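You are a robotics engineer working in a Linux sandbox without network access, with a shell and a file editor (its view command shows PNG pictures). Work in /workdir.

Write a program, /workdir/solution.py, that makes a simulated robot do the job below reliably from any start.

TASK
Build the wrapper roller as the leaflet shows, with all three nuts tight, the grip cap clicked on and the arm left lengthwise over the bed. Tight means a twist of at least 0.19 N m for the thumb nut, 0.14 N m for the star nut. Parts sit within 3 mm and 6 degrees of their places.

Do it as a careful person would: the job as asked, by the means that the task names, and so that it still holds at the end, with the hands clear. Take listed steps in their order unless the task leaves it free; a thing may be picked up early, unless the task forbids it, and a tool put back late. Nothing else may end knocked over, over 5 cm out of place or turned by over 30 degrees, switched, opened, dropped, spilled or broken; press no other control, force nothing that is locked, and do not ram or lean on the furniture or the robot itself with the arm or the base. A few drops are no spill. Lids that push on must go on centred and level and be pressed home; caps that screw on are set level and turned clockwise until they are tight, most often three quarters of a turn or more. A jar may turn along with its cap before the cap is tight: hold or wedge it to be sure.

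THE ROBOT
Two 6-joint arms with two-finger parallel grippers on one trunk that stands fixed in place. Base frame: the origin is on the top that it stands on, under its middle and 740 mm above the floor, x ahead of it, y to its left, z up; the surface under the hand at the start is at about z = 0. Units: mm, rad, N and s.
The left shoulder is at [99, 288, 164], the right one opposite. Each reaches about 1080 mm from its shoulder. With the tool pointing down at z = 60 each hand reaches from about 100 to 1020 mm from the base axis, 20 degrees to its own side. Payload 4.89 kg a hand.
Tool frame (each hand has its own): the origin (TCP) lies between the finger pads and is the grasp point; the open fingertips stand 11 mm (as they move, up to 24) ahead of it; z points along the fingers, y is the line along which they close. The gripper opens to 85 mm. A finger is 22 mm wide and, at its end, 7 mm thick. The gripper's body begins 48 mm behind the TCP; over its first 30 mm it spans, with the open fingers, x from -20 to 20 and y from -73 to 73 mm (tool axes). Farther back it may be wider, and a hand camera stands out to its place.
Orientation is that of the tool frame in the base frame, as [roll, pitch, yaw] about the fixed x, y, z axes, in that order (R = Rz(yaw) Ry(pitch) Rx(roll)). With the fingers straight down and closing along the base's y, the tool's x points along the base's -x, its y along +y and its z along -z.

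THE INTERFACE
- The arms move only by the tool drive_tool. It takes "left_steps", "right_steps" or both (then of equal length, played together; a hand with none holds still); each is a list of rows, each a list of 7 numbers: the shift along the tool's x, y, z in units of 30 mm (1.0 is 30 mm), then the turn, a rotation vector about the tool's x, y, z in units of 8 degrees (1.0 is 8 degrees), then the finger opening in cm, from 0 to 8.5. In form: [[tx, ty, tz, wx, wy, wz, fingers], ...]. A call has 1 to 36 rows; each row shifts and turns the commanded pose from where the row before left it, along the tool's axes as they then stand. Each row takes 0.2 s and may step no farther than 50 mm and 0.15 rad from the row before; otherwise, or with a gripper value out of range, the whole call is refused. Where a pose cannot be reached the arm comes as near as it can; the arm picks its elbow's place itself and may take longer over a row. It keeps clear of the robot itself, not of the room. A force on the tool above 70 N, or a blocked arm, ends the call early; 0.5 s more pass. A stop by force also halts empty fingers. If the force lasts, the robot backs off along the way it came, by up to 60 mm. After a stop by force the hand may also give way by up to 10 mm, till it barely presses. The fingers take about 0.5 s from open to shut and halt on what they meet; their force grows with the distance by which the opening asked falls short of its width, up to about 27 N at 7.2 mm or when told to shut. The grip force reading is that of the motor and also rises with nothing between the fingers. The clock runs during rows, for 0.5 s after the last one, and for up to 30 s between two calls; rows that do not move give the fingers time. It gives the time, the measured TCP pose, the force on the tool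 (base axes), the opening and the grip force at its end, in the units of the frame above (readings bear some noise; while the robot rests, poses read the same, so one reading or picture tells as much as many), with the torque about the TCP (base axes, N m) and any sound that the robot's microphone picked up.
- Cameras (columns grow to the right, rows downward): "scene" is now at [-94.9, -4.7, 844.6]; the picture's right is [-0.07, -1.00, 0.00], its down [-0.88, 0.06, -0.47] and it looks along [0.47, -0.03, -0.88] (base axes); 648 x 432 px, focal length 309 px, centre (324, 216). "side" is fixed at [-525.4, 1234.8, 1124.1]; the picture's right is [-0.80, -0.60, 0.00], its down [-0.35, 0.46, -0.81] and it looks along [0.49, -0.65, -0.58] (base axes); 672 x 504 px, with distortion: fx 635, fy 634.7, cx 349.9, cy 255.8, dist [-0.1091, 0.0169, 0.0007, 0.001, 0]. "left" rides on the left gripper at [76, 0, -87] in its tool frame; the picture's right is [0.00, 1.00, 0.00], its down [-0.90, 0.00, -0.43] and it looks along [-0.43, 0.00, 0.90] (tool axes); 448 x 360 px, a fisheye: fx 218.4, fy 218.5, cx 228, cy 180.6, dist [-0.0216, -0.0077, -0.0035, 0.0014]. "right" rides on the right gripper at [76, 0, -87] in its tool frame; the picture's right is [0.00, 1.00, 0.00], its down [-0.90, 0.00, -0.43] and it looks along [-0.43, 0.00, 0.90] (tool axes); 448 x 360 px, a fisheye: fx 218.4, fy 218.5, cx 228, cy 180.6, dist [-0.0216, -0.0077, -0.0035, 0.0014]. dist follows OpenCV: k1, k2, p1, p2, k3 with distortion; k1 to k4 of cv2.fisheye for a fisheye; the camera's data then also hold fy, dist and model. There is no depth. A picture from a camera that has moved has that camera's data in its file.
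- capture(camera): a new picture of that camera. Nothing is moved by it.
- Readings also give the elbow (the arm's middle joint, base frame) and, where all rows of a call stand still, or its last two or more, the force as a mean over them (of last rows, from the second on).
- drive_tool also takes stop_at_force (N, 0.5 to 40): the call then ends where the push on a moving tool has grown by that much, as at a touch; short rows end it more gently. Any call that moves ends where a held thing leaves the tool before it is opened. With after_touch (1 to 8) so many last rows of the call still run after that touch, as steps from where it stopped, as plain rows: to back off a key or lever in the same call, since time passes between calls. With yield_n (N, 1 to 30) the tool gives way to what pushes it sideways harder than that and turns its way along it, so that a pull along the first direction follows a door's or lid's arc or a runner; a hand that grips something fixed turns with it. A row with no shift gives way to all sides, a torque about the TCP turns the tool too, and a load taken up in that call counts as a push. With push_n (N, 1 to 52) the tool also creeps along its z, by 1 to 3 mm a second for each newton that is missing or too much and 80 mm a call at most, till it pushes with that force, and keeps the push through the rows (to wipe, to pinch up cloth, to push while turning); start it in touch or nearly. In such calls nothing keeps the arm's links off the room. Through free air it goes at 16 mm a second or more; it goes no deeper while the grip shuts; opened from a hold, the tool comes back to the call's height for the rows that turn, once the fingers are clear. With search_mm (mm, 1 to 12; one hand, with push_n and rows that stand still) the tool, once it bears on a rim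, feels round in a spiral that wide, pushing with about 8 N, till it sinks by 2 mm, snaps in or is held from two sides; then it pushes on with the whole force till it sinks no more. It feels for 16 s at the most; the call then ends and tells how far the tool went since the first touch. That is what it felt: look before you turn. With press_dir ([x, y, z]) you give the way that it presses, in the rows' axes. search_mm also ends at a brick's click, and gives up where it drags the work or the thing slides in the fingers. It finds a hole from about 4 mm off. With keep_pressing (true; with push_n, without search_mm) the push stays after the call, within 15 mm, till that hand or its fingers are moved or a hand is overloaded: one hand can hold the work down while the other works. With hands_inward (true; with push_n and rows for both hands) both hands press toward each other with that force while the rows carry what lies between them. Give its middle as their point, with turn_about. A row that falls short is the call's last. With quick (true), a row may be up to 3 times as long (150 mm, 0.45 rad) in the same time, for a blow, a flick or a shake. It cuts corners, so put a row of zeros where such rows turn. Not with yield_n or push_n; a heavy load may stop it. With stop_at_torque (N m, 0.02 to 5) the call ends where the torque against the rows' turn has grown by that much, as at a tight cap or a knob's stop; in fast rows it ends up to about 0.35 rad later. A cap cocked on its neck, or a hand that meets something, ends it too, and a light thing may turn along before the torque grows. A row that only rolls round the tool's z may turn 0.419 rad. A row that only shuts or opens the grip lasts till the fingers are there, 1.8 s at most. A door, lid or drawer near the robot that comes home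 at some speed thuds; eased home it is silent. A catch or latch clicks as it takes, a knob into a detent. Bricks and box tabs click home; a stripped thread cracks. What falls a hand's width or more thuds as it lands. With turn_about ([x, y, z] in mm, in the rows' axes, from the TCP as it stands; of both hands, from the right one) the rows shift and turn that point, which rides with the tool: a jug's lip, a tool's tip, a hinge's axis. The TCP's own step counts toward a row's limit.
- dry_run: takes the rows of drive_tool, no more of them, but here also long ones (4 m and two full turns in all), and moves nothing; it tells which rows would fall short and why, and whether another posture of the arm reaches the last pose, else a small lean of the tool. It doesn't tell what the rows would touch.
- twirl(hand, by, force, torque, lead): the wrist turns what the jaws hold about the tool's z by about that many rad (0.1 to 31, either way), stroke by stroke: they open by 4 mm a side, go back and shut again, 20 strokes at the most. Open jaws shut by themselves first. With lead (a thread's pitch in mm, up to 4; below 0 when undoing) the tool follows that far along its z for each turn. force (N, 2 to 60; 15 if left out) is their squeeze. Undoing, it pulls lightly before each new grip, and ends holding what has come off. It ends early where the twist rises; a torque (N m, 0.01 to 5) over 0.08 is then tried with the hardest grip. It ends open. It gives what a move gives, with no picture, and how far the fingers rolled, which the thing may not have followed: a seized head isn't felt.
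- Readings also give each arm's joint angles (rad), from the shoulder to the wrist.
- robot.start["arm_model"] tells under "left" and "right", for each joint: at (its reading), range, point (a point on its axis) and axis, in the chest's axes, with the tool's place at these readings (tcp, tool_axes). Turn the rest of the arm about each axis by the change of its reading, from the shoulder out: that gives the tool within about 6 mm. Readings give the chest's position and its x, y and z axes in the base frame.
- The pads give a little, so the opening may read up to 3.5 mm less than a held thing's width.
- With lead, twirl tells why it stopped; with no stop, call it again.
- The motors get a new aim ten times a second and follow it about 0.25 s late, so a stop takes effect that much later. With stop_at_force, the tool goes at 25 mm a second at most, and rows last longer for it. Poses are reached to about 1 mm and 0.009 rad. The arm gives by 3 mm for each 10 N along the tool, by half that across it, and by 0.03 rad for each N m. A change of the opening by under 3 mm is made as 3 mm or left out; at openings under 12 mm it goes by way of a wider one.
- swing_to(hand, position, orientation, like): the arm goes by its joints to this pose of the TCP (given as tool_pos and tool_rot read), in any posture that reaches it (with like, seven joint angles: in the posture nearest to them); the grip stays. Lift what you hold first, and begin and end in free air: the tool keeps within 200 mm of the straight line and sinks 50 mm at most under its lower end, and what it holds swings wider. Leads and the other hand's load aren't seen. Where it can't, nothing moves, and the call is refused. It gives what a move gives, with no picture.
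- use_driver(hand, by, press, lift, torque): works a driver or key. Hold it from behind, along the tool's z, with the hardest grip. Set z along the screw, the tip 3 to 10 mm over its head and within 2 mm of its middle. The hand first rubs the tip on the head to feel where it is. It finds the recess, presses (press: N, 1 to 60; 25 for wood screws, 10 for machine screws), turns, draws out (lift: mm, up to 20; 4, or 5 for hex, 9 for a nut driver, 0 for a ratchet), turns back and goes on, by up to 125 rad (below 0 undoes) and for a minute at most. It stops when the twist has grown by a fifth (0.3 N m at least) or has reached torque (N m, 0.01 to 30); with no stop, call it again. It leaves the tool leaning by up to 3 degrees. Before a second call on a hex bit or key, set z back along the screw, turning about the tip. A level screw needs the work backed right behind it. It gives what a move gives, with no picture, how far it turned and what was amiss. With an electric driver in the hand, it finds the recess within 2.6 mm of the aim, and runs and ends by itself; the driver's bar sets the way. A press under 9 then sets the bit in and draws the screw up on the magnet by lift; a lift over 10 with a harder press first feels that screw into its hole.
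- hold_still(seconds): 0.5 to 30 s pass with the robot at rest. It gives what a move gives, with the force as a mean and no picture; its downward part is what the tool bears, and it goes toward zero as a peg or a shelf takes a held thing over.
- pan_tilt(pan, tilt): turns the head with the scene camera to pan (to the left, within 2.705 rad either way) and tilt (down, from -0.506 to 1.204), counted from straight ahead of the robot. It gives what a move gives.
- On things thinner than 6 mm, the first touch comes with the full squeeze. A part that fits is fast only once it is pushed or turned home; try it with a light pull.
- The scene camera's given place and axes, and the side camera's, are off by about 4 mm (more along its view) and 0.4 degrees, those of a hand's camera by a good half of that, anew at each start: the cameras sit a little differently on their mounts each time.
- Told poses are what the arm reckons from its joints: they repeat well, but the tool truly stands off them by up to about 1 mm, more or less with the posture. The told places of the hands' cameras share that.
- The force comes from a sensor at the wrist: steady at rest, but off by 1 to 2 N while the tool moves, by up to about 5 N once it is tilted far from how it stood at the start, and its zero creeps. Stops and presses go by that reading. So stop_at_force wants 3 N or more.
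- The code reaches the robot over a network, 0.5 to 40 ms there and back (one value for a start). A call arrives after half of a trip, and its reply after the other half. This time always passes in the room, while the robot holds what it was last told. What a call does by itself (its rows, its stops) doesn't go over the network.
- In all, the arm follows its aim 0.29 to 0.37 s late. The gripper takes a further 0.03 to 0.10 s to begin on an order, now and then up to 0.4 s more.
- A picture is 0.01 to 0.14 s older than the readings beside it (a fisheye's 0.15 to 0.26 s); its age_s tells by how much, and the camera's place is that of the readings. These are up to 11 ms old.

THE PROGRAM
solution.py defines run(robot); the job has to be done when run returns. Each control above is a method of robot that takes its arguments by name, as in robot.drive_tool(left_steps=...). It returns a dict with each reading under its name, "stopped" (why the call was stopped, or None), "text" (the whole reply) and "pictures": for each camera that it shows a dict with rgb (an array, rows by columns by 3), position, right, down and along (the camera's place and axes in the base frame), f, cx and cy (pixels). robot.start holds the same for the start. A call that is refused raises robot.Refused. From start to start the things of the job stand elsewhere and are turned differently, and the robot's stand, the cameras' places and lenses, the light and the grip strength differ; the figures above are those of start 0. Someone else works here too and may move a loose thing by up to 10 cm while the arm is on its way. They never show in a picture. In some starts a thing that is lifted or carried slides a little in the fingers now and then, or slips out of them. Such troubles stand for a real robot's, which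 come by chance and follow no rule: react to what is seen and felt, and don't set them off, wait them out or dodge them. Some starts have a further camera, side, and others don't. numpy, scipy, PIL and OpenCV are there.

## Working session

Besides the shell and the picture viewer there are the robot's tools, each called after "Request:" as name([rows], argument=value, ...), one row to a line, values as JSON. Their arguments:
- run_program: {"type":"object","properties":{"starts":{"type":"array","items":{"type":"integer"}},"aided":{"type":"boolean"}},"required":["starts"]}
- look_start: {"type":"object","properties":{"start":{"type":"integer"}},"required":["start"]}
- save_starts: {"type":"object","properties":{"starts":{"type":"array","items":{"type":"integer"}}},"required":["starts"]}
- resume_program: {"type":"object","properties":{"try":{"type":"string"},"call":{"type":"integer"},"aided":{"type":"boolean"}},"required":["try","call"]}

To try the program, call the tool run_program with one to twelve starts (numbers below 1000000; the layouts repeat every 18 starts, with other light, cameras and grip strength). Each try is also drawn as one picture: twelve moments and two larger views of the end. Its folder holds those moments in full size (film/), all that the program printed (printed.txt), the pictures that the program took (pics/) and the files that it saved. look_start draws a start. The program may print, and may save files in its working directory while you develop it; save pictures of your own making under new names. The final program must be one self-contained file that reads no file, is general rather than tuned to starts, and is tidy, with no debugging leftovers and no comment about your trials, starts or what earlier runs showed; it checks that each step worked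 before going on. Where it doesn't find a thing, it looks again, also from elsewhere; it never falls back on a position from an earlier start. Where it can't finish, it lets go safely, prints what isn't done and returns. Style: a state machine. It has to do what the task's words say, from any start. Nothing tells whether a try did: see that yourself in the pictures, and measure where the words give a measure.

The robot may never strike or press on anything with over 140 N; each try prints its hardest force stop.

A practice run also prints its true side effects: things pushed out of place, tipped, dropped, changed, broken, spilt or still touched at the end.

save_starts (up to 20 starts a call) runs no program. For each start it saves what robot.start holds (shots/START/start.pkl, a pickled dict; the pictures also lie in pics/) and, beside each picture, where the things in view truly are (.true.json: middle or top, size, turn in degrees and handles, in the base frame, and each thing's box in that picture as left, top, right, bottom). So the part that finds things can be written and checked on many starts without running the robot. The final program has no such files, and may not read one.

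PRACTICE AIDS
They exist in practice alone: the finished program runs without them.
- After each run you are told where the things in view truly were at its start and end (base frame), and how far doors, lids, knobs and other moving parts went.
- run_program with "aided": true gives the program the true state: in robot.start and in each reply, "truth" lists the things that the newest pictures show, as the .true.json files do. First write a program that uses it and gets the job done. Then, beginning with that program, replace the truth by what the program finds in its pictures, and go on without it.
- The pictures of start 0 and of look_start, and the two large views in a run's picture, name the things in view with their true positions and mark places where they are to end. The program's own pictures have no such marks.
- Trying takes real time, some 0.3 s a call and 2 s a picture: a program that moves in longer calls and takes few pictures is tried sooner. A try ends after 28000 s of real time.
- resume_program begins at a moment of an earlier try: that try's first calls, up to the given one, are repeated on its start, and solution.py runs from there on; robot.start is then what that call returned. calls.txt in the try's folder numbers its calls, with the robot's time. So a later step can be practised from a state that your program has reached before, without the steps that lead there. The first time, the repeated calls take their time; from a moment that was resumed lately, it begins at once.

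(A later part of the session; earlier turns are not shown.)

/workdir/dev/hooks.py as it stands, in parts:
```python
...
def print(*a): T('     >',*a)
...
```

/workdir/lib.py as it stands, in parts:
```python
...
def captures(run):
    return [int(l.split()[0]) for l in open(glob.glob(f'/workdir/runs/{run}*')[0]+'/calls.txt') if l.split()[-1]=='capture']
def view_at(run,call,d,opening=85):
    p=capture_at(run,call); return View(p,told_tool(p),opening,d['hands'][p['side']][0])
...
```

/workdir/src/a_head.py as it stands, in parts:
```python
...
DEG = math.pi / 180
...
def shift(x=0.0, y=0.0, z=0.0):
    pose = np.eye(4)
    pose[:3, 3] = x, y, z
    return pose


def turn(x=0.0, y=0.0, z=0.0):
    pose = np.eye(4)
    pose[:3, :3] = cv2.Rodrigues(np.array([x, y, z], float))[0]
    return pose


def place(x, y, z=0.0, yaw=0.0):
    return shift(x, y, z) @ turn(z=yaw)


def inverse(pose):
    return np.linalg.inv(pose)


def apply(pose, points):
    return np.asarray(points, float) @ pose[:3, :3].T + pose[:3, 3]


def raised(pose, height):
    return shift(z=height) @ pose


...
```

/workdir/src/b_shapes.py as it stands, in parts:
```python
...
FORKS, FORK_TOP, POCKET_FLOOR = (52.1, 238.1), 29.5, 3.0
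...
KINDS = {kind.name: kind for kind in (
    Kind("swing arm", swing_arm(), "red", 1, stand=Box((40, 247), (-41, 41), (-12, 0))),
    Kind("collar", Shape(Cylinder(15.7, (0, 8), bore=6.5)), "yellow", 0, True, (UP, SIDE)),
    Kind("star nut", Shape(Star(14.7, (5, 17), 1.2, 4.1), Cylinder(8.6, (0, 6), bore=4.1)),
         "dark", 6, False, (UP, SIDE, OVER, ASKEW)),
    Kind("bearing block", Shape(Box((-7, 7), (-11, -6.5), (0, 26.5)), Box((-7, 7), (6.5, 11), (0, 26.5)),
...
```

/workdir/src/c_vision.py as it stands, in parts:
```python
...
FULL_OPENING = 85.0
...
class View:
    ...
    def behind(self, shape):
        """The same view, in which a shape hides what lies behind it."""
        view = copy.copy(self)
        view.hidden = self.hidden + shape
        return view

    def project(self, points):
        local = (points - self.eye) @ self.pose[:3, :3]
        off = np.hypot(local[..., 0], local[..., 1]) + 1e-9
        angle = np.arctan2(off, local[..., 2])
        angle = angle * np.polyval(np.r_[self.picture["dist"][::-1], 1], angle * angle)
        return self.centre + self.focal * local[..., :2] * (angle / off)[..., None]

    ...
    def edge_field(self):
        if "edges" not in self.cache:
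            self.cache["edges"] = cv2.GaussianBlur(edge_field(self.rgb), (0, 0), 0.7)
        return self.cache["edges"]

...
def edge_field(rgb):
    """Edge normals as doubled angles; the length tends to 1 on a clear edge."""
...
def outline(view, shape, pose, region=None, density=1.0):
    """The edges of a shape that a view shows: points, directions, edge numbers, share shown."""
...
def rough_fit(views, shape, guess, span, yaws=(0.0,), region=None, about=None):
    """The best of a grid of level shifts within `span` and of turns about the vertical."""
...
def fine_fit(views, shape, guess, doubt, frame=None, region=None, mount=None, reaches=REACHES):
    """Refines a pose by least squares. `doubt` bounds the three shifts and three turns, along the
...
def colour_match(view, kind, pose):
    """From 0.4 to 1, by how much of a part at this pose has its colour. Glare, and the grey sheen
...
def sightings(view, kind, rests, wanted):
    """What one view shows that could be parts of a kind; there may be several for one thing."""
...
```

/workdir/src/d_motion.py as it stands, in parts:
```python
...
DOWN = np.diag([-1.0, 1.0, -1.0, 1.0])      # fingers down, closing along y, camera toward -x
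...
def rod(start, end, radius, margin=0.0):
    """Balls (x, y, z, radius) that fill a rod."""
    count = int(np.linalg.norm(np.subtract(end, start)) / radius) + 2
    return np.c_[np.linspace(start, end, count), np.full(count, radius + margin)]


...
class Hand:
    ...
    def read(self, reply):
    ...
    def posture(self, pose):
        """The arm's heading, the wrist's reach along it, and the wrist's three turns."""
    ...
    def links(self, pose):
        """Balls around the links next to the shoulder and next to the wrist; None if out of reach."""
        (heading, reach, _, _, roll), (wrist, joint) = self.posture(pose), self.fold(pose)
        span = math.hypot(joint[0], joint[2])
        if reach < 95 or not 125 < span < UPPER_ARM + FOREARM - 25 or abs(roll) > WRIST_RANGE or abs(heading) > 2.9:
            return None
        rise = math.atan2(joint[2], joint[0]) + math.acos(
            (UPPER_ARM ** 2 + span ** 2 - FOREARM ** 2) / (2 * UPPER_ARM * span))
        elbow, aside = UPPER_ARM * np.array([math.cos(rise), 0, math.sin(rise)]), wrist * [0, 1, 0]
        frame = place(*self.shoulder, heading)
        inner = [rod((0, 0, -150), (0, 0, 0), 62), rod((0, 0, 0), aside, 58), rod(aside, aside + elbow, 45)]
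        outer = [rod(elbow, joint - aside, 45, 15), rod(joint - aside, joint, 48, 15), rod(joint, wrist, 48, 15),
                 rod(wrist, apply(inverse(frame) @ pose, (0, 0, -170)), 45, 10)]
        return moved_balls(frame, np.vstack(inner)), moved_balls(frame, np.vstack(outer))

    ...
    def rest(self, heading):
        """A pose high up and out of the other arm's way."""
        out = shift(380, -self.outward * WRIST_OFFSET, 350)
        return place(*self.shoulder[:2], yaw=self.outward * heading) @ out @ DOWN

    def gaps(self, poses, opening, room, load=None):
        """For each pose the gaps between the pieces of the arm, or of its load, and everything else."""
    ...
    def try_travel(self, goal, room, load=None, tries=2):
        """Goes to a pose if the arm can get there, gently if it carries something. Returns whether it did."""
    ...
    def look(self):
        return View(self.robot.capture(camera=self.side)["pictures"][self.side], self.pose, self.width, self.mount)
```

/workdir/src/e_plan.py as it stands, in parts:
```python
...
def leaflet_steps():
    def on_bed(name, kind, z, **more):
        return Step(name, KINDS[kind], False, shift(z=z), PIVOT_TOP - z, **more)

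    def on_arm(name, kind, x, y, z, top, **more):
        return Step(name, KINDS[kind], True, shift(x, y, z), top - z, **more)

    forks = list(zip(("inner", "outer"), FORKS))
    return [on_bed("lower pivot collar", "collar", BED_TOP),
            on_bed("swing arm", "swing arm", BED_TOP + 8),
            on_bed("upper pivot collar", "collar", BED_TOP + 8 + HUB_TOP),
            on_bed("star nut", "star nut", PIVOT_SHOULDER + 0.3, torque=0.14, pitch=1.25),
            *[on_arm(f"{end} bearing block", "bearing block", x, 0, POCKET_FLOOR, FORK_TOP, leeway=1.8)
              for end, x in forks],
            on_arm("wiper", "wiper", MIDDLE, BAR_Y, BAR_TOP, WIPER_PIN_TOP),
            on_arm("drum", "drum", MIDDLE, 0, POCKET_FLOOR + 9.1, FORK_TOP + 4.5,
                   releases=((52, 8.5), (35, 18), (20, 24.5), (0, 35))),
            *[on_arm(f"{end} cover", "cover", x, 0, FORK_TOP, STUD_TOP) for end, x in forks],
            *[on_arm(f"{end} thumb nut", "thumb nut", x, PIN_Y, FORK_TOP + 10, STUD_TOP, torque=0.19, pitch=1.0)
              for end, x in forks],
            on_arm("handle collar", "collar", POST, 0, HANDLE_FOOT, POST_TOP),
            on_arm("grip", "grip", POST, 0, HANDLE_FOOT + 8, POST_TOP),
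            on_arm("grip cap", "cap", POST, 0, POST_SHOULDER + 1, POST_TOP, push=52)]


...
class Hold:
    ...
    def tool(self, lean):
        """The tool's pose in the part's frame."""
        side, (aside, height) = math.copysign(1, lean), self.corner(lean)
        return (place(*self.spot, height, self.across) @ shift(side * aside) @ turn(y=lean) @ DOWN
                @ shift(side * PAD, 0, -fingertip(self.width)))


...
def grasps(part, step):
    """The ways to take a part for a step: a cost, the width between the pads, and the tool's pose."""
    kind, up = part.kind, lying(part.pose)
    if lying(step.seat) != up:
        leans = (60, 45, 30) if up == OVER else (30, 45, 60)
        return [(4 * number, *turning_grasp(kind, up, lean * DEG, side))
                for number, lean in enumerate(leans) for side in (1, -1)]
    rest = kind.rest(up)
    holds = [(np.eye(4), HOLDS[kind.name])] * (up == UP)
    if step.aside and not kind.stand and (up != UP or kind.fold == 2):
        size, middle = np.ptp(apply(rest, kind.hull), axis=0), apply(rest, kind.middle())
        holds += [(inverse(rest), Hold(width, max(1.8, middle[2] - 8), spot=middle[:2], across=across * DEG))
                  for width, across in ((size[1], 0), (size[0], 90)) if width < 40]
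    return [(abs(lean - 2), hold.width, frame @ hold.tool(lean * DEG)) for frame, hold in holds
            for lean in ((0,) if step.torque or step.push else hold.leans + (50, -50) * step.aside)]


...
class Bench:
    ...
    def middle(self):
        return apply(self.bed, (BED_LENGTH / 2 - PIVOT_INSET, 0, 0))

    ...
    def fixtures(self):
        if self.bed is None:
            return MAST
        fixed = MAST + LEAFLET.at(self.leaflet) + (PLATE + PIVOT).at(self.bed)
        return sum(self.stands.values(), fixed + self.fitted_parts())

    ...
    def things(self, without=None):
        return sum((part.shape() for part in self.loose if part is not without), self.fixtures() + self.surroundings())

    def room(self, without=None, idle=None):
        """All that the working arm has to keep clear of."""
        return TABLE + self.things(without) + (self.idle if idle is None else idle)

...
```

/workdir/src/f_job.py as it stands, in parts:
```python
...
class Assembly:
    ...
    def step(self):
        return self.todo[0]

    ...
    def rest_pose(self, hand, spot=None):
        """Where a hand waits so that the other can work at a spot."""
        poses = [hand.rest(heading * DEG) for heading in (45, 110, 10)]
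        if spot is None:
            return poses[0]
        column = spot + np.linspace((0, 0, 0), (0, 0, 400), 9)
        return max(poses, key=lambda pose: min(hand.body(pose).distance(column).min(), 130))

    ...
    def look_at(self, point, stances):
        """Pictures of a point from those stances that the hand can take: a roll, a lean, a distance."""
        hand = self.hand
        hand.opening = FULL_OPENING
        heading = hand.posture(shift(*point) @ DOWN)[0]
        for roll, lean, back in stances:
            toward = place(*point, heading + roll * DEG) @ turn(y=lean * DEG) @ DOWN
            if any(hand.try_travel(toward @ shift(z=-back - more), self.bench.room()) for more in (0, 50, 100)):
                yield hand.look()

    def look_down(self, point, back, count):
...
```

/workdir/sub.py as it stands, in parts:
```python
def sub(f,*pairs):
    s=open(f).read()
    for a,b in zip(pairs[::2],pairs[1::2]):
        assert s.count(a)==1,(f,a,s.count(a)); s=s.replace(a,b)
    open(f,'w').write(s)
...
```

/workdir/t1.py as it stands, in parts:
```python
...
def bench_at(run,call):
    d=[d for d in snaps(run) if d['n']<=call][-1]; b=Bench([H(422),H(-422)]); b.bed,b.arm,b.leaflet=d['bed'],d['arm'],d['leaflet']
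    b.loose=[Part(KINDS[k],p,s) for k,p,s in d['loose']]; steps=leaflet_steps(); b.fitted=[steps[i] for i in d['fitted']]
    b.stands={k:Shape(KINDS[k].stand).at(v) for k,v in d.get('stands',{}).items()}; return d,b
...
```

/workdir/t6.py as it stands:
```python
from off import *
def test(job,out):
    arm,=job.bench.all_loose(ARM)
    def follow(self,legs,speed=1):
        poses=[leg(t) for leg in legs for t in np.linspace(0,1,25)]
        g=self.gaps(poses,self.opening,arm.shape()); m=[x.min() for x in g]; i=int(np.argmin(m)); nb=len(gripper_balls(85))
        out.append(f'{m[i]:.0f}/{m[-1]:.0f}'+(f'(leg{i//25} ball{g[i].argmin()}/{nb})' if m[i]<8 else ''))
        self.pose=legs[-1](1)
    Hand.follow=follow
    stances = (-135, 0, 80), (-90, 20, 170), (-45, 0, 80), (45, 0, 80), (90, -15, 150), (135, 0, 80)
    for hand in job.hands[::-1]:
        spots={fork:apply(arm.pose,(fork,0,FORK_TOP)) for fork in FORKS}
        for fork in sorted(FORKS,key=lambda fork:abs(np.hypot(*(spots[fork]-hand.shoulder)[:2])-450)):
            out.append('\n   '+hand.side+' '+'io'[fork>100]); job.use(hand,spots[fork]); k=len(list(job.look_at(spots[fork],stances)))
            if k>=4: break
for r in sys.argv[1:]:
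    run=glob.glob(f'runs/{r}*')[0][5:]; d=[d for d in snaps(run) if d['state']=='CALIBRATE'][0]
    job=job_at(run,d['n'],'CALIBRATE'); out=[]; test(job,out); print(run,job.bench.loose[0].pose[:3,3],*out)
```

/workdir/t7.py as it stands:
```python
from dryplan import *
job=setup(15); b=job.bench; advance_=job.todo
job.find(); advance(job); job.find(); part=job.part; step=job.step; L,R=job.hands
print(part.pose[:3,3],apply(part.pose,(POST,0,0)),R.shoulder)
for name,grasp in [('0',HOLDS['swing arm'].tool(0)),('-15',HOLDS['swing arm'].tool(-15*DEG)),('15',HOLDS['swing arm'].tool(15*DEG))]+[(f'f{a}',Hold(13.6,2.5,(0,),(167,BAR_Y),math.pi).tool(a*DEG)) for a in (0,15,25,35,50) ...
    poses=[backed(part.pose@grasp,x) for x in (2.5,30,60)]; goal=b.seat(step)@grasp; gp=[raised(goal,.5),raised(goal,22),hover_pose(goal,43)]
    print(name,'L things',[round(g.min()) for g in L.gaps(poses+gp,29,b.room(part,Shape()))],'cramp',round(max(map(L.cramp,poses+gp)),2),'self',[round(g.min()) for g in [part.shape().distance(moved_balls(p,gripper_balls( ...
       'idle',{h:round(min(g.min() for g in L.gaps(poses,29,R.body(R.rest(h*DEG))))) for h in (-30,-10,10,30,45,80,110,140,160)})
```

View /workdir/v/b.png

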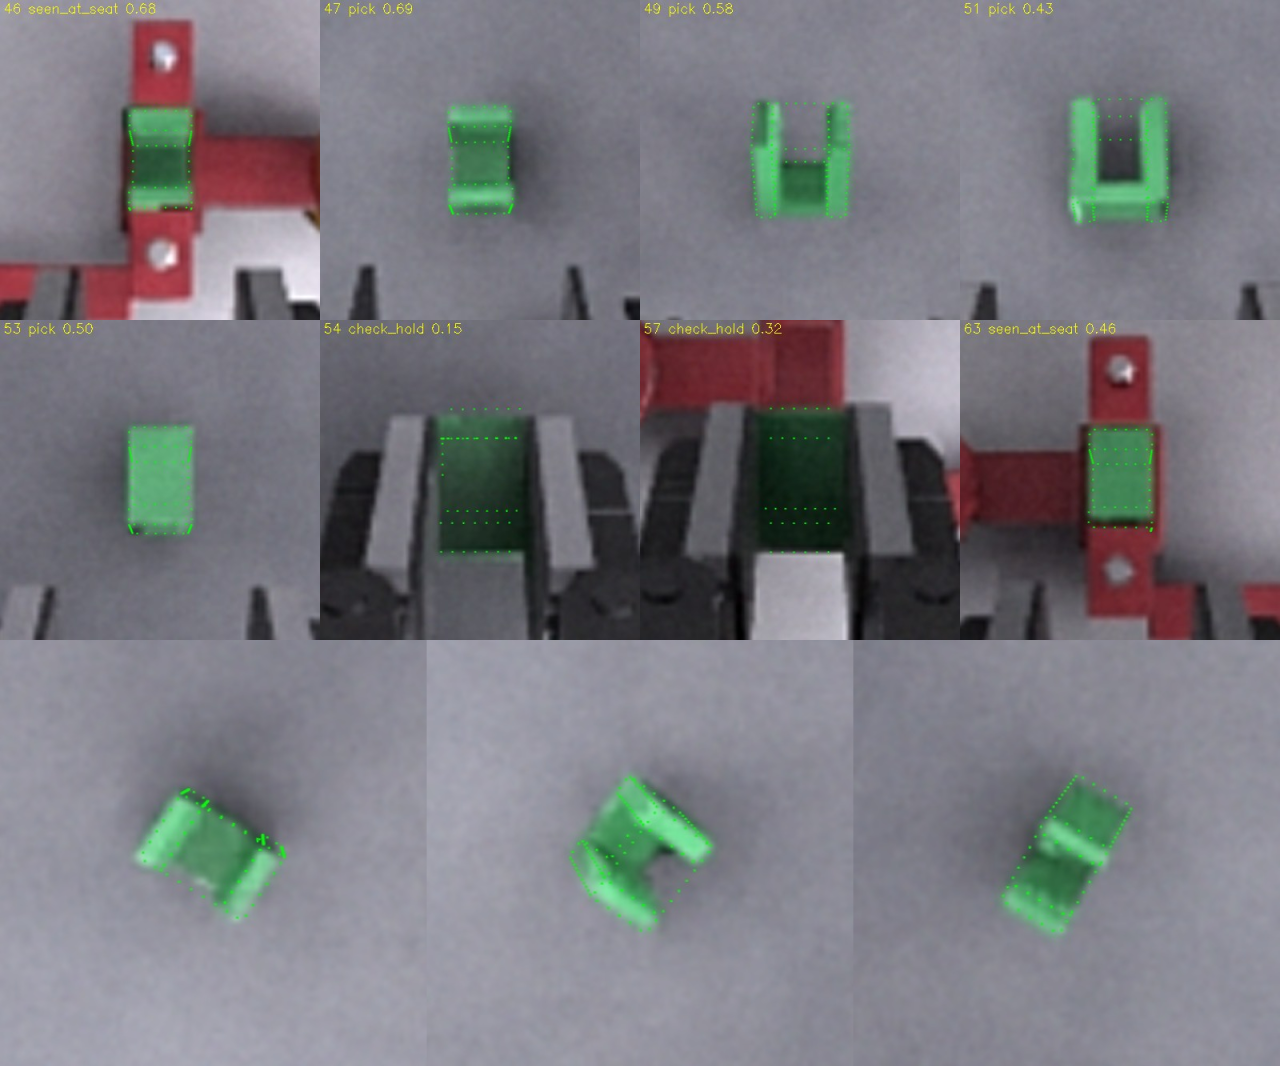

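```bash
cd /workdir && python3 - <<'E'
exec(open('sub.py').read())
sub('src/f_job.py','''            toward = place(*point, heading + roll * DEG) @ turn(y=lean * DEG) @ DOWN
            if any(hand.try_travel(toward @ shift(z=-back - more), self.bench.room()) for more in (0, 50, 100)):
                yield hand.look()
''','''            toward, room = place(*point, heading + roll * DEG) @ turn(y=lean * DEG) @ DOWN, self.bench.room()
            poses = [toward @ shift(z=-back - more) for more in (0, 25, 50, 100)]
            clear = [pose for pose, gaps in zip(poses, hand.gaps(poses, FULL_OPENING, room)) if gaps.min() > 12]
            if any(hand.try_travel(pose, room) for pose in clear):
                yield hand.look()
''','''        poses = [hand.rest(heading * DEG) for heading in (45, 110, 10)]
        if spot is None:
            return poses[0]
''','''        def reachable(heading):
            way = [hand.rest(on) for on in np.linspace(hand.posture(hand.pose)[0] * hand.outward, heading, 8)]
            return min(gaps.min() for gaps in hand.gaps(way, FULL_OPENING, self.bench.things())) > 0

        headings = np.array([45, 110, 10]) * DEG
        poses = [hand.rest(heading) for heading in list(filter(reachable, headings)) or headings]
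        if spot is None:
            return poses[0]
''')
sub('src/d_motion.py','''        """Balls around the links next to the shoulder and next to the wrist; None if out of reach."""''',
'''        """Balls around the links that the tool may meet, and around those that may meet the room;
        None if the pose is out of reach."""''',
'''        outer = [rod(elbow, joint - aside, 45, 15), rod(joint - aside, joint, 48, 15), rod(joint, wrist, 48, 15),
                 rod(wrist, apply(inverse(frame) @ pose, (0, 0, -170)), 45, 10)]
''','''        outer = [rod(0.6 * aside, 1.2 * aside, 58, 3), rod(elbow, joint - aside, 45, 15),
                 rod(joint - aside, joint, 48, 15), rod(joint, wrist, 48, 15),
                 rod(wrist, apply(inverse(frame) @ pose, (0, 0, -170)), 45, 10)]
''')
sub('src/e_plan.py','''    return [(abs(lean - 2), hold.width, frame @ hold.tool(lean * DEG)) for frame, hold in holds
            for lean in ((0,) if step.torque or step.push else hold.leans + (50, -50) * step.aside)]''',
'''    steep = (50, -50) * (step.aside and not kind.stand)
    return [(abs(lean - 2), hold.width, frame @ hold.tool(lean * DEG)) for frame, hold in holds
            for lean in ((0,) if step.torque or step.push else hold.leans + steep)]''',
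'''POCKET_FLOOR + 9.1, FORK_TOP + 4.5,
''','''POCKET_FLOOR + 9.1, FORK_TOP + 4.5, leeway=2.5,
''')
E
python3 t6.py 039_start46 039_start53 039_start60 039_start51; python3 t7.py | head -3
(python3 dryplan.py 15 0 1 2 3 4 5 6 7 > d1.txt 2>&1 &) ; (python3 dryplan.py 8 9 10 11 12 13 14 16 17 > d2.txt 2>&1 &); grep -H "pinpoint" runs/*/trace.txt | cut -c1-150; cat t1.py; nproc
```

```text
039_start46 [234.74 229.85  12.  ] 
   right o 27/51 31/72 17/17 17/51 31/55 17/17 
   left o 17/201 17/17 17/75 30/47 14/17 17/55 29/47
039_start53 [220.58 176.9   12.  ] 
   right o 27/50 31/72 17/17 17/50 32/55 17/17 
   left o 17/146 16/16 16/76 25/44 15/16 16/56 27/44
039_start60 [203.96 145.21  12.  ] 
   right i 51/53 53/137 62/62 53/53 53/119 62/62 
   left o 49/109 17/17 17/42 16/17 17/57 26/42
039_start51 [ 185.1  -133.79   12.  ] 
   right i 54/54 54/55 54/59 54/54 54/62 59/59 
   left i 59/98 80/80 54/54 54/80 78/78
[ 190.2  -131.25   12.  ] [ 245.55 -416.02   12.  ] [  59.9 -419.9  164.1]
0 L things [18, 45, 75, 12, 33, 86] cramp 0.0 self [32, 58, 82] idle {-30: -111, -10: -23, 10: 40, 30: -15, 45: -47, 80: -16, 110: 28, 140: 101, 160: 105}
-15 L things [18, 45, 75, 12, 33, 86] cramp 0.0 self [24, 51, 81] idle {-30: -52, -10: 35, 10: 28, 30: -20, 45: -31, 80: 32, 110: 101, 140: 117, 160: 117}
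runs/031_start21/trace.txt:152   246    pinpoint 3 12 ('thumb nut', array([ 226.37, -239.35,    6.58]), array([-0.05, -0.07,  1.  ]))
runs/031_start21/trace.txt:194   321    pinpoint 3 12 ('star nut', array([ 265.66, -311.61,   10.03]), array([ 0.  , -0.11, -0.99]))
runs/031_start21/trace.txt:226   374    pinpoint 3 4 None
runs/031_start21/trace.txt:275   448    pinpoint 3 11 ('star nut', array([ 203.01, -146.04,    8.43]), array([0.03, 0.  , 1.  ]))
runs/031_start21/trace.txt:348   548    pinpoint 2 6 ('cap', array([239.65, 393.42,   6.64]), array([-0.01,  0.02, -1.  ]))
runs/031_start21/trace.txt:392   577    pinpoint 2 6 ('cap', array([239.8 , 393.49,   6.99]), array([-0.01,  0.03, -1.  ]))
runs/031_start21/trace.txt:482   722    pinpoint 3 8 ('collar', array([191.46, 295.08,   4.34]), array([ 0.06, -0.  ,  1.  ]))
runs/031_start21/trace.txt:533   822    pinpoint 3 11 ('bearing block', array([228.97,  97.14,   7.64]), array([ 1.  , -0.02,  0.05]))
runs/031_start21/trace.txt:590   909    pinpoint 3 11 ('grip', array([433.75, 435.99,  15.34]), array([ 1.  , -0.  ,  0.02]))
runs/032_start29/trace.txt:583  1146    pinpoint 3 6 ('collar', array([646.3 ,  25.57,   4.23]), array([-0.01, -0.01,  1.  ]))
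runs/032_start38/trace.txt:160   231    pinpoint 3 9 ('collar', array([342.31, 340.06,   3.46]), array([-0.02, -0.01,  1.  ]))
runs/032_start40/trace.txt:478   967    pinpoint 3 4 ('collar', array([109.77, 306.45,   2.3 ]), array([0.04, 0.05, 1.  ]))
runs/032_start40/trace.txt:570  1145    pinpoint 3 4 ('cap', array([369.  , -58.51, 124.26]), array([0., 0., 1.]))
runs/032_start42/trace.txt:129   195    pinpoint 3 16 None
runs/034_start42/trace.txt:351   626    pinpoint 3 8 ('cover', array([286.25, -14.76,  21.05]), array([0.99, 0.02, 0.11]))
runs/034_start42/trace.txt:369   661    pinpoint 3 10 ('cover', array([ 501.52, -247.71,    7.7 ]), array([1., 0., 0.]))
runs/034_start42/trace.txt:385   690    pinpoint 3 0 None
runs/034_start42/trace.txt:434   762    pinpoint 3 12 ('cover', array([ 534.92, -623.1 ,    7.7 ]), array([ 1., -0., -0.]))
runs/034_start42/trace.txt:451   794    pinpoint 3 3 ('cover', array([ 623.84, -624.3 ,    4.41]), array([ 0.99,  0.03, -0.15]))
runs/036_start32/trace.txt:263   483    pinpoint 3 12 ('bearing block', array([ 34.41, 125.17,  13.25]), array([-0., -0.,  1.]))
runs/036_start32/trace.txt:275   503    pinpoint 3 12 ('bearing block', array([ 34.41, 125.78,  13.25]), array([ 0., -0.,  1.]))
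runs/036_start32/trace.txt:287   523    pinpoint 3 12 ('bearing block', array([ 35.06, 125.54,  13.25]), array([-0.,  0.,  1.]))
runs/036_start32/trace.txt:438   777    pinpoint 3 12 ('thumb nut', array([ 454.97, -217.55,    7.5 ]), array([ 0.,  0., -1.]))
runs/036_start32/trace.txt:467   827    pinpoint 3 12 ('thumb nut', array([ 470.3 , -258.82,   12.8 ]), array([ 1., -0., -0.]))
runs/036_start32/trace.txt:479   849    pinpoint 3 12 ('thumb nut', array([ 471.27, -259.47,   12.8 ]), array([1., 0., 0.]))
runs/036_start32/trace.txt:491   871    pinpoint 3 12 ('thumb nut', array([ 470.87, -258.65,   12.8 ]), array([1., 0., 0.]))
runs/036_start32/trace.txt:503   894    pinpoint 3 12 ('thumb nut', array([ 470.51, -258.23,   12.8 ]), array([ 1., -0., -0.]))
runs/036_start32/trace.txt:515   915    pinpoint 3 12 ('thumb nut', array([ 470.41, -258.29,   12.8 ]), array([ 1., -0., -0.]))
runs/036_start32/trace.txt:527   938    pinpoint 3 12 ('thumb nut', array([ 470.88, -258.73,   12.8 ]), array([1., 0., 0.]))
runs/036_start32/trace.txt:539   960    pinpoint 3 12 ('thumb nut', array([ 470.76, -258.97,   12.8 ]), array([ 1., -0., -0.]))
runs/037_start43/trace.txt:409   703    pinpoint 3 12 ('thumb nut', array([ 261.91, -263.95,    7.5 ]), array([-0., -0.,  1.]))
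runs/037_start43/trace.txt:563  1082    pinpoint 3 5 ('collar', array([445.42, 360.  ,   4.  ]), array([-0.,  0.,  1.]))
runs/037_start43/trace.txt:637  1229    pinpoint 3 9 ('cap', array([281.78, 140.29,   5.8 ]), array([0., 0., 1.]))
runs/037_start50/trace.txt:149   239    pinpoint 3 16 None
runs/037_start52/trace.txt:153   233    pinpoint 3 5 ('collar', array([42.6 , 96.68,  4.  ]), array([-0.,  0.,  1.]))
runs/037_start52/trace.txt:399   666    pinpoint 3 3 ('wiper', array([ 201.1 , -318.71,    7.  ]), array([0., 1., 0.]))
runs/038_start50/trace.txt:149   239    pinpoint 3 26 ('swing arm', array([253.7 , -61.79,  68.75]), array([ 0.03, -0.04,  1.  ]))
runs/039_start45/trace.txt:466   857    pinpoint 3 8 None
runs/039_start45/trace.txt:507   937    pinpoint 3 12 None
runs/039_start45/trace.txt:516   956    pinpoint 3 9 None
runs/039_start45/trace.txt:527   980    pinpoint 3 2 None
runs/039_start45/trace.txt:539  1011    pinpoint 3 2 None
runs/039_start45/trace.txt:550  1033    pinpoint 3 4 None
runs/039_start45/trace.txt:794  1340    pinpoint 3 12 ('thumb nut', array([ 374.7 , -506.62,    7.5 ]), array([-0., -0.,  1.]))
runs/039_start45/trace.txt:806  1363    pinpoint 3 12 ('thumb nut', array([ 375.52, -506.69,    7.5 ]), array([-0., -0.,  1.]))
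runs/039_start45/trace.txt:818  1387    pinpoint 3 12 ('thumb nut', array([ 374.68, -507.5 ,    7.5 ]), array([-0., -0.,  1.]))
runs/039_start45/trace.txt:830  1410    pinpoint 3 12 ('thumb nut', array([ 375.01, -507.5 ,    7.5 ]), array([-0., -0.,  1.]))
runs/039_start45/trace.txt:842  1434    pinpoint 3 12 ('thumb nut', array([ 375.67, -507.6 ,    7.5 ]), array([ 0., -0.,  1.]))
runs/039_start45/trace.txt:854  1457    pinpoint 3 12 ('thumb nut', array([ 375.24, -506.68,    7.5 ]), array([ 0., -0.,  1.]))
runs/039_start45/trace.txt:866  1480    pinpoint 3 12 ('thumb nut', array([ 374.84, -506.66,    7.5 ]), array([ 0., -0.,  1.]))
runs/039_start46/trace.txt:442   697    pinpoint 3 11 ('bearing block', array([484.81, 311.66,  13.25]), array([ 0., -0.,  1.]))
runs/039_start46/trace.txt:525   844    pinpoint 3 9 ('drum', array([412.49,  58.87,  38.69]), array([-0.08,  0.  ,  1.  ]))
runs/039_start46/trace.txt:537   865    pinpoint 3 12 ('drum', array([412.57,  58.81,  38.33]), array([-0.08,  0.  ,  1.  ]))
runs/039_start46/trace.txt:549   886    pinpoint 3 9 ('drum', array([412.57,  59.05,  38.33]), array([-0.08,  0.  ,  1.  ]))
runs/039_start46/trace.txt:561   907    pinpoint 3 11 ('drum', array([412.51,  58.87,  38.55]), array([-0.08,  0.  ,  1.  ]))
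runs/039_start46/trace.txt:573   928    pinpoint 3 9 ('drum', array([412.42,  58.89,  38.32]), array([-0.07,  0.  ,  1.  ]))
runs/039_start46/trace.txt:585   949    pinpoint 3 11 ('drum', array([412.4 ,  58.97,  38.23]), array([-0.08,  0.  ,  1.  ]))
runs/039_start46/trace.txt:597   970    pinpoint 3 11 ('drum', array([412.49,  58.93,  37.99]), array([-0.07,  0.  ,  1.  ]))
runs/039_start46/trace.txt:609   991    pinpoint 3 10 ('drum', array([412.56,  59.03,  38.35]), array([-0.08,  0.  ,  1.  ]))
runs/039_start48/trace.txt:404   829    pinpoint 3 9 ('thumb nut', array([ 346.23, -215.75,   17.5 ]), array([0., 0., 1.]))
runs/039_start48/trace.txt:424   865    pinpoint 3 12 ('thumb nut', array([ 332.62, -176.73,   22.8 ]), array([ 1., -0., -0.]))
runs/039_start48/trace.txt:687  1234    pinpoint 3 12 ('thumb nut', array([390.03, 282.31,   7.5 ]), array([-0.,  0.,  1.]))
runs/039_start48/trace.txt:699  1259    pinpoint 3 12 ('thumb nut', array([389.76, 282.57,   7.5 ]), array([-0., -0.,  1.]))
runs/039_start48/trace.txt:711  1285    pinpoint 3 12 ('thumb nut', array([389.73, 281.93,   7.5 ]), array([-0.,  0.,  1.]))
runs/039_start48/trace.txt:723  1310    pinpoint 3 12 ('thumb nut', array([389.28, 282.16,   7.5 ]), array([-0., -0.,  1.]))
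runs/039_start49/trace.txt:276   509    pinpoint 3 6 ('wiper', array([ 243.34, -368.75,    7.  ]), array([0., 1., 0.]))
runs/039_start49/trace.txt:474   931    pinpoint 3 5 ('thumb nut', array([435.28,  45.79,  65.78]), array([0.04, 0.  , 0.98]))
runs/039_start49/trace.txt:511   989    pinpoint 3 7 ('thumb nut', array([434.73,  45.6 ,  66.76]), array([0.  , 0.08, 0.97]))
runs/039_start49/trace.txt:548  1048    pinpoint 3 11 ('thumb nut', array([ 373.82, -176.39,   17.5 ]), array([-0.,  0.,  1.]))
runs/039_start49/trace.txt:567  1084    pinpoint 3 9 ('thumb nut', array([ 366.97, -134.51,   22.8 ]), array([ 1.,  0., -0.]))
runs/039_start49/trace.txt:588  1127    pinpoint 3 12 ('thumb nut', array([382.43,  33.25,  19.59]), array([ 0.66, -0.  ,  0.75]))
runs/039_start49/trace.txt:602  1161    pinpoint 3 17 ('thumb nut', array([ 370.8 , -152.84,   19.59]), array([ 0.66, -0.  ,  0.75]))
runs/039_start49/trace.txt:617  1199    pinpoint 3 12 None
runs/039_start49/trace.txt:649  1262    pinpoint 3 5 ('thumb nut', array([ 371.52, -138.25,   19.59]), array([0.66, 0.  , 0.75]))
runs/039_start49/trace.txt:661  1287    pinpoint 3 12 None
runs/039_start49/trace.txt:710  1369    pinpoint 3 9 ('thumb nut', array([ 409.37, -128.16,   17.5 ]), array([-0., -0., -1.]))
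runs/039_start51/trace.txt:210   314    pinpoint 3 9 ('swing arm', array([ 222.53, -296.62,   65.5 ]), array([0., 0., 1.]))
runs/039_start51/trace.txt:331   446    pinpoint 3 9 ('swing arm', array([ 228.86, -304.89,   65.5 ]), array([0., 0., 1.]))
runs/039_start51/trace.txt:362   469    pinpoint 3 9 ('swing arm', array([ 228.93, -305.01,   65.65]), array([0., 0., 1.]))
runs/039_start51/trace.txt:393   492    pinpoint 3 9 ('swing arm', array([ 229.01, -304.8 ,   65.5 ]), array([0., 0., 1.]))
runs/039_start53/trace.txt:534   877    pinpoint 3 12 ('bearing block', array([290.99, 376.46,  13.25]), array([ 0.,  0., -1.]))
runs/039_start60/trace.txt:368   598    pinpoint 3 5 ('wiper', array([  42.38, -133.42,   13.  ]), array([ 0., -0.,  1.]))
runs/039_start60/trace.txt:510   818    pinpoint 1 3 None
runs/039_start60/trace.txt:521   838    pinpoint 3 9 ('cover', array([583.36, 391.02,   5.  ]), array([-0., -0.,  1.]))
runs/039_start60/trace.txt:1001  1707    pinpoint 3 4 ('collar', array([420.14, 409.24,   4.  ]), array([-0., -0.,  1.]))
runs/039_start60/trace.txt:1013  1728    pinpoint 3 5 ('collar', array([420.04, 409.13,   4.  ]), array([-0.,  0.,  1.]))
runs/039_start60/trace.txt:1025  1749    pinpoint 3 4 ('collar', array([420.22, 409.08,   4.  ]), array([0., 0., 1.]))
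runs/039_start60/trace.txt:1037  1770    pinpoint 3 5 ('collar', array([419.99, 408.99,   4.  ]), array([-0.,  0.,  1.]))
runs/039_start60/trace.txt:1049  1792    pinpoint 3 5 ('collar', array([420.19, 409.15,   4.  ]), array([-0., -0.,  1.]))
runs/039_start60/trace.txt:1061  1813    pinpoint 3 4 ('collar', array([420.85, 409.05,   4.  ]), array([-0.,  0.,  1.]))
runs/039_start68/trace.txt:473   917    pinpoint 3 7 ('thumb nut', array([ 326.49, -158.6 ,   17.5 ]), array([ 0., -0.,  1.]))
runs/039_start68/trace.txt:492   949    pinpoint 3 0 None
runs/039_start68/trace.txt:517   994    pinpoint 1 0 None
runs/039_start68/trace.txt:520   999    pinpoint 1 0 None
runs/039_start68/trace.txt:529  1016    pinpoint 3 0 None
runs/039_start68/trace.txt:538  1034    pinpoint 3 5 None
runs/039_start68/trace.txt:551  1044    pinpoint 1 1 None
runs/039_start68/trace.txt:826  1412    pinpoint 3 12 ('thumb nut', array([ 466.01, -549.73,    7.5 ]), array([0., 0., 1.]))
runs/039_start68/trace.txt:838  1435    pinpoint 3 12 ('thumb nut', array([ 466.32, -549.37,    7.5 ]), array([0., 0., 1.]))
runs/039_start68/trace.txt:850  1457    pinpoint 3 12 ('thumb nut', array([ 466.4 , -548.96,    7.5 ]), array([-0., -0.,  1.]))
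runs/039_start68/trace.txt:862  1479    pinpoint 3 12 ('thumb nut', array([ 466.31, -548.89,    7.5 ]), array([ 0., -0.,  1.]))
runs/039_start68/trace.txt:874  1502    pinpoint 3 12 ('thumb nut', array([ 465.51, -548.93,    7.5 ]), array([ 0., -0.,  1.]))
from lib import *
class H:
    def __init__(s,y): s.shoulder=np.array([99,y,164.])
def bench_at(run,call):
    d=[d for d in snaps(run) if d['n']<=call][-1]; b=Bench([H(422),H(-422)]); b.bed,b.arm,b.leaflet=d['bed'],d['arm'],d['leaflet']
    b.loose=[Part(KINDS[k],p,s) for k,p,s in d['loose']]; steps=leaflet_steps(); b.fitted=[steps[i] for i in d['fitted']]
    b.stands={k:Shape(KINDS[k].stand).at(v) for k,v in d.get('stands',{}).items()}; return d,b
def test(run,calls,name,op=85,verbose=0):
    d,b=bench_at(run,calls[0]); kind=KINDS[name]; t0=time.time()
    views=[view_at(run,c,d,op).behind(b.fixtures()+b.feet) for c in calls]
    rests=[raised(kind.rest(up),h) for up in kind.ups for h in (0,10)]
    found=sorted([p for v in views for p in sightings(v,kind,rests,b.unknown)],key=lambda p:-p.score)[:12]
    rows=[]
    for part in found:
        pose,_=rough_fit(views,kind.shape,part.pose,4,about=part.middle())
        fit=fine_fit(views,kind.shape,pose,[3,3,2,.1,.1,.1],shift(*apply(pose,kind.middle())))
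        col=max(colour_match(v,kind,fit.pose) for v in views); sc=fit.weakest*col
        rows.append((sc*fit.length**.25,sc,fit.length,apply(fit.pose,kind.middle()),fit.pose[2,:3]))
    rows.sort(key=lambda r:-r[0]); print(name,calls,round(time.time()-t0,1))
    if not rows: return
    other=[r for r in rows if np.linalg.norm(r[3]-rows[0][3])>6 or r[4]@rows[0][4]<.8]
    for r in rows[:1]+other[:1]: print(f'    {r[0]:.2f} {r[1]:.2f} {r[2]:.0f}',r[3].round(),r[4].round(2))
if __name__=='__main__':
    R='031_start21'
    test(R,[345,348],'cap'); test(R,[389,392],'cap'); test(R,[429],'cap',39); test(R,[412],'cap',39)
    test(R,[188,191,194],'star nut'); test(R,[220,223,226],'star nut'); test(R,[269,272,275],'star nut')
    test(R,[146,149,152],'thumb nut'); test(R,[468,475,482],'collar'); test(R,[527,530,533],'bearing block'); test(R,[584,587,590],'grip')
    test('029_start24',[251,254,257],'collar'); test('032_start42',[123,126,129],'swing arm')
    c=captures('034_start42')
    for n in (351,369,434,451): test('034_start42',[x for x in c if x<=n][-3:],'cover')
2
```

```bash
cd /workdir && cat > t9.py <<'E'
from t1 import *
import re
def explained(view,shape,pose):
    points=outline(view,shape,pose,density=2.0)[0]
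    if len(points)<5: return 0.0,0.0
    pixels=np.round(view.project(points)*8).astype(np.int32)
    strength=np.linalg.norm(view.edge_field(),axis=2)
    area=cv2.dilate(cv2.fillConvexPoly(np.zeros(strength.shape,np.uint8),cv2.convexHull(pixels),1,shift=3),np.ones((7,7)))
    drawn=np.ones(strength.shape,np.uint8); px=np.round(pixels/8).astype(int); drawn[px[:,1],px[:,0]]=0
    near=np.exp(-(cv2.distanceTransform(drawn,cv2.DIST_L2,3)/2.2)**4)
    w=strength**2*area
    return (w*near).sum(),w.sum()
def run_one(run,call,name,nv):
    c=[x for x in captures(run) if x<=call][-nv:]
    d,b=bench_at(run,c[0]); kind=KINDS[name]
    views=[view_at(run,x,d,85).behind(b.fixtures()+b.feet) for x in c]
    rests=[raised(kind.rest(up),h) for up in kind.ups for h in (0,10)]
    found=sorted([p for v in views for p in sightings(v,kind,rests,b.unknown)],key=lambda p:-p.score)[:20]
    rows=[]
    for n,part in enumerate(found):
        pose,_=rough_fit(views,kind.shape,part.pose,4,about=part.middle())
        fit=fine_fit(views,kind.shape,pose,[3,3,2,.1,.1,.1],shift(*apply(pose,kind.middle())))
        col=max(colour_match(v,kind,fit.pose) for v in views); sc=fit.weakest*col
        e=np.sum([explained(v,kind.shape,fit.pose) for v in views],0)
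        rows.append((sc*fit.length**.25,sc,fit.length,e[0]/(e[1]+1e-6),e[0],apply(fit.pose,kind.middle()),fit.pose[2,:3],n))
    rows.sort(key=lambda r:-r[0]); print(run,call,name)
    kept=[]
    for r in rows:
        if all(np.linalg.norm(r[5]-k[5])>6 or r[6]@k[6]<.8 for k in kept): kept.append(r)
    for r in kept[:3]:
        if r[1]>.28: print(f'    #{r[7]} tot {r[0]:.2f} sc {r[1]:.2f} len {r[2]:.0f} ex {r[3]:.2f} {r[4]:.0f}',r[5].round(),r[6].round(1),flush=True)
if __name__=='__main__':
  for a in sys.argv[1:]:
    run,call,name=a.split(':'); run_one(run,int(call),name.replace('_',' '),3 if name!='cap' or run[:3]!='031' else 2)
E
sleep 100; cat d1.txt d2.txt; python3 t9.py 039_start53:534:bearing_block 039_start46:442:bearing_block 036_start32:263:bearing_block 031_start21:533:bearing_block 031_start21:152:thumb_nut 031_start21:194:star_nut 031_start21:275:star_nut 031_start21:348:cap 037_start43:637:cap 036_start32:438:thumb_nut 036_start32:467:thumb_nut 037_start43:409:thumb_nut 039_start45:794:thumb_nut 039_start48:404:thumb_nut 039_start48:424:thumb_nut 039_start49:548:thumb_nut 039_start49:588:thumb_nut 039_start68:473:thumb_nut 034_start42:369:cover 034_start42:434:cover 039_start60:521:cover 037_start52:399:wiper 037_start43:563:collar 031_start21:590:grip
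```

```text
15 i6 i4 r X(swing arm:no hand can ) r r r32 r32 r rg24 r r r r r25 r r* 11
0 o6 o4 l l l l* l32 l32 r15 rg8 l l15 r r l25 l r* 10
1 i6 i4 l* r l r l32 r32 r rg8 l35 r* r15>[360,-602] r r15>[360,-602] r r25 l r* 12
2 o6 o6 r* r l15 r l32 l32 l* rg18 l l r r l25 l r* 11
3 i6 i6 l15 l l r l32 l32 r rg8 l r* r r l25 l r* 10
4 o6 o4 l l l r l32 l32 l* rg8 l l l r l25 l r* 10
5 i6 i6 l l l15 r l32 r32* l15* rg8 l l r r l25 l l 10
6 i6 o5 l15 l l r l32 l32 r rg8 l l r r l25 l r* 10
7 i6 i4 l l l r l32 l32 l* rg8 l l r r l25 l r* 10
8 i6 i4 l l l r l32 l32 r rg8 l l r r r25* l l 9
9 i6 i6 l15 l l l* l32 l32 r15 rg8 l r* r r r25* l l 10
10 o6 o6 l l r* r l32 l32 l* rg8 r* l r r l25 l l 10
11 i6 i4 r15 l*>[210,-224] r r r r32 r32 r rg18 r r r r15>[360,-599] r r25 r r* 14
12 i6 i5 r15 l l15 r l32 l32 l* rg8 l l r r l25 r* l 12
13 i6 i6 l l l r l32 l32 r15 rg8 l l r r l25 l r 11
039_start53 534 bearing block
    #4 tot 2.58 sc 0.63 len 277 ex 0.81 534 [291. 376.  14.] [-0. -0.  1.]
    #2 tot 2.53 sc 0.60 len 312 ex 0.77 511 [291. 376.  14.] [ 0. -0. -1.]
    #9 tot 2.29 sc 0.53 len 341 ex 0.54 356 [292. 379.  11.] [-0.  1.  0.]
039_start46 442 bearing block
    #0 tot 2.83 sc 0.65 len 353 ex 0.85 704 [484. 312.  14.] [0. 0. 1.]
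    #6 tot 2.46 sc 0.55 len 389 ex 0.81 668 [485. 312.  14.] [-0.  0. -1.]
    #8 tot 2.08 sc 0.49 len 320 ex 0.64 526 [485. 312.  13.] [-0.   1.  -0.2]
036_start32 263 bearing block
    #0 tot 2.37 sc 0.62 len 212 ex 0.82 494 [ 34. 126.  15.] [-0.  0.  1.]
    #3 tot 1.86 sc 0.47 len 246 ex 0.75 451 [ 34. 126.  14.] [ 0.  0. -1.]
    #5 tot 1.34 sc 0.34 len 243 ex 0.56 300 [ 33. 119.  10.] [0.1 1.  0.1]
031_start21 533 bearing block
    #0 tot 2.79 sc 0.64 len 364 ex 0.82 908 [228.  97.   8.] [ 1. -0.  0.]
    #7 tot 2.07 sc 0.48 len 350 ex 0.59 614 [227.  98.  16.] [0.  1.  0.1]
    #5 tot 1.67 sc 0.39 len 339 ex 0.63 650 [226.  97.  13.] [ 0.1 -0.1 -1. ]
031_start21 152 thumb nut
    #2 tot 2.92 sc 0.76 len 223 ex 0.85 658 [ 227. -240.    6.] [-0.1 -0.1  1. ]
    #15 tot 2.52 sc 0.60 len 302 ex 0.87 673 [ 227. -240.   11.] [ 0.1 -0.1 -1. ]
    #3 tot 2.23 sc 0.57 len 230 ex 0.78 608 [ 224. -241.    8.] [ 0.6 -0.   0.8]
031_start21 194 star nut
    #8 tot 2.97 sc 0.76 len 232 ex 0.69 455 [ 266. -312.    8.] [ 0.  -0.1 -1. ]
    #11 tot 2.12 sc 0.60 len 157 ex 0.60 406 [ 265. -310.    6.] [ 0.  -0.1  1. ]
    #9 tot 1.73 sc 0.48 len 172 ex 0.71 302 [ 272. -319.   16.] [ 1.  -0.  -0.1]
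031_start21 275 star nut
    #0 tot 2.69 sc 0.73 len 186 ex 0.68 565 [ 203. -147.    8.] [ 0. -0.  1.]
    #11 tot 1.88 sc 0.46 len 289 ex 0.63 547 [ 204. -146.    9.] [-0.1  0.1 -1. ]
    #17 tot 1.53 sc 0.41 len 197 ex 0.51 387 [ 195. -151.   13.] [0.7 0.  0.7]
031_start21 348 cap
    #0 tot 2.82 sc 0.91 len 94 ex 0.62 277 [239. 393.   6.] [0. 0. 1.]
    #2 tot 2.54 sc 0.76 len 125 ex 0.80 356 [239. 393.   6.] [ 0.  0. -1.]
    #4 tot 2.06 sc 0.63 len 116 ex 0.67 255 [236. 391.  11.] [1. 0. 0.]
037_start43 637 cap
    #0 tot 3.19 sc 0.88 len 171 ex 0.64 573 [281. 140.   5.] [0. 0. 1.]
    #3 tot 2.90 sc 0.75 len 227 ex 0.77 687 [281. 140.   5.] [-0.  0. -1.]
    #7 tot 1.54 sc 0.40 len 214 ex 0.65 505 [280. 138.  11.] [ 1.   0.  -0.2]
036_start32 438 thumb nut
    #18 tot 2.69 sc 0.71 len 203 ex 0.84 569 [ 455. -218.    7.] [ 0.  0. -1.]
    #4 tot 1.99 sc 0.56 len 158 ex 0.72 482 [ 457. -218.    9.] [0.7 0.  0.7]
    #8 tot 1.95 sc 0.54 len 170 ex 0.69 432 [ 454. -218.   13.] [1. 0. 0.]
036_start32 467 thumb nut
    #7 tot 1.33 sc 0.34 len 234 ex 0.74 307 [ 471. -259.   12.] [ 1.  -0.   0.1]
    #4 tot 1.29 sc 0.29 len 382 ex 0.75 622 [ 454. -218.    5.] [ 0. -0. -1.]
    #9 tot 1.26 sc 0.38 len 122 ex 0.67 154 [ 246. -239.   14.] [1.  0.  0.1]
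037_start43 409 thumb nut
    #3 tot 2.81 sc 0.72 len 227 ex 0.84 794 [ 261. -264.    6.] [-0. -0.  1.]
    #19 tot 2.18 sc 0.52 len 309 ex 0.86 817 [ 261. -264.   11.] [ 0. -0. -1.]
039_start45 794 thumb nut
    #6 tot 2.88 sc 0.74 len 232 ex 0.86 800 [ 376. -508.    6.] [-0. -0.  1.]
    #15 tot 2.33 sc 0.56 len 312 ex 0.86 806 [ 376. -508.   11.] [-0.  -0.1 -1. ]
    #19 tot 1.43 sc 0.36 len 257 ex 0.70 544 [ 380. -508.   12.] [ 1.   0.  -0.1]
039_start48 404 thumb nut
    #1 tot 1.25 sc 0.42 len 77 ex 0.56 64 [ 408. -200.   23.] [ 1. -0. -0.]
    #2 tot 1.14 sc 0.35 len 108 ex 0.57 131 [ 387. -202.   20.] [0.7 0.1 0.7]
    #0 tot 0.99 sc 0.30 len 122 ex 0.73 137 [ 327. -217.   18.] [0. 0. 1.]
039_start48 424 thumb nut
    #10 tot 1.62 sc 0.39 len 306 ex 0.63 531 [ 346. -175.   19.] [-0.  -0.1 -1. ]
    #11 tot 1.54 sc 0.43 len 170 ex 0.55 372 [ 385. -151.   17.] [ 0. -0. -1.]
    #4 tot 1.45 sc 0.36 len 257 ex 0.58 367 [ 350. -185.   23.] [ 1.  0. -0.]
039_start49 548 thumb nut
039_start49 588 thumb nut
    #0 tot 0.95 sc 0.32 len 75 ex 0.58 91 [ 431. -300.   12.] [ 1. -0.  0.]
039_start68 473 thumb nut
034_start42 369 cover
    #0 tot 1.02 sc 0.32 len 104 ex 0.66 95 [ 508. -253.    7.] [1.  0.  0.2]
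034_start42 434 cover
039_start60 521 cover
    #0 tot 2.51 sc 0.54 len 457 ex 0.88 641 [582. 391.   6.] [-0.1 -0.   1. ]
    #5 tot 1.96 sc 0.43 len 441 ex 0.63 443 [581. 391.   7.] [ 1.   0.1 -0.2]
037_start52 399 wiper
    #0 tot 3.13 sc 0.63 len 595 ex 0.81 1818 [ 201. -318.    7.] [-0.  1.  0.]
037_start43 563 collar
    #1 tot 3.13 sc 0.77 len 270 ex 0.80 1118 [445. 361.   2.] [-0. -0.  1.]
031_start21 590 grip
    #5 tot 3.10 sc 0.70 len 385 ex 0.50 1167 [433. 436.  15.] [ 1.  0. -0.]
```

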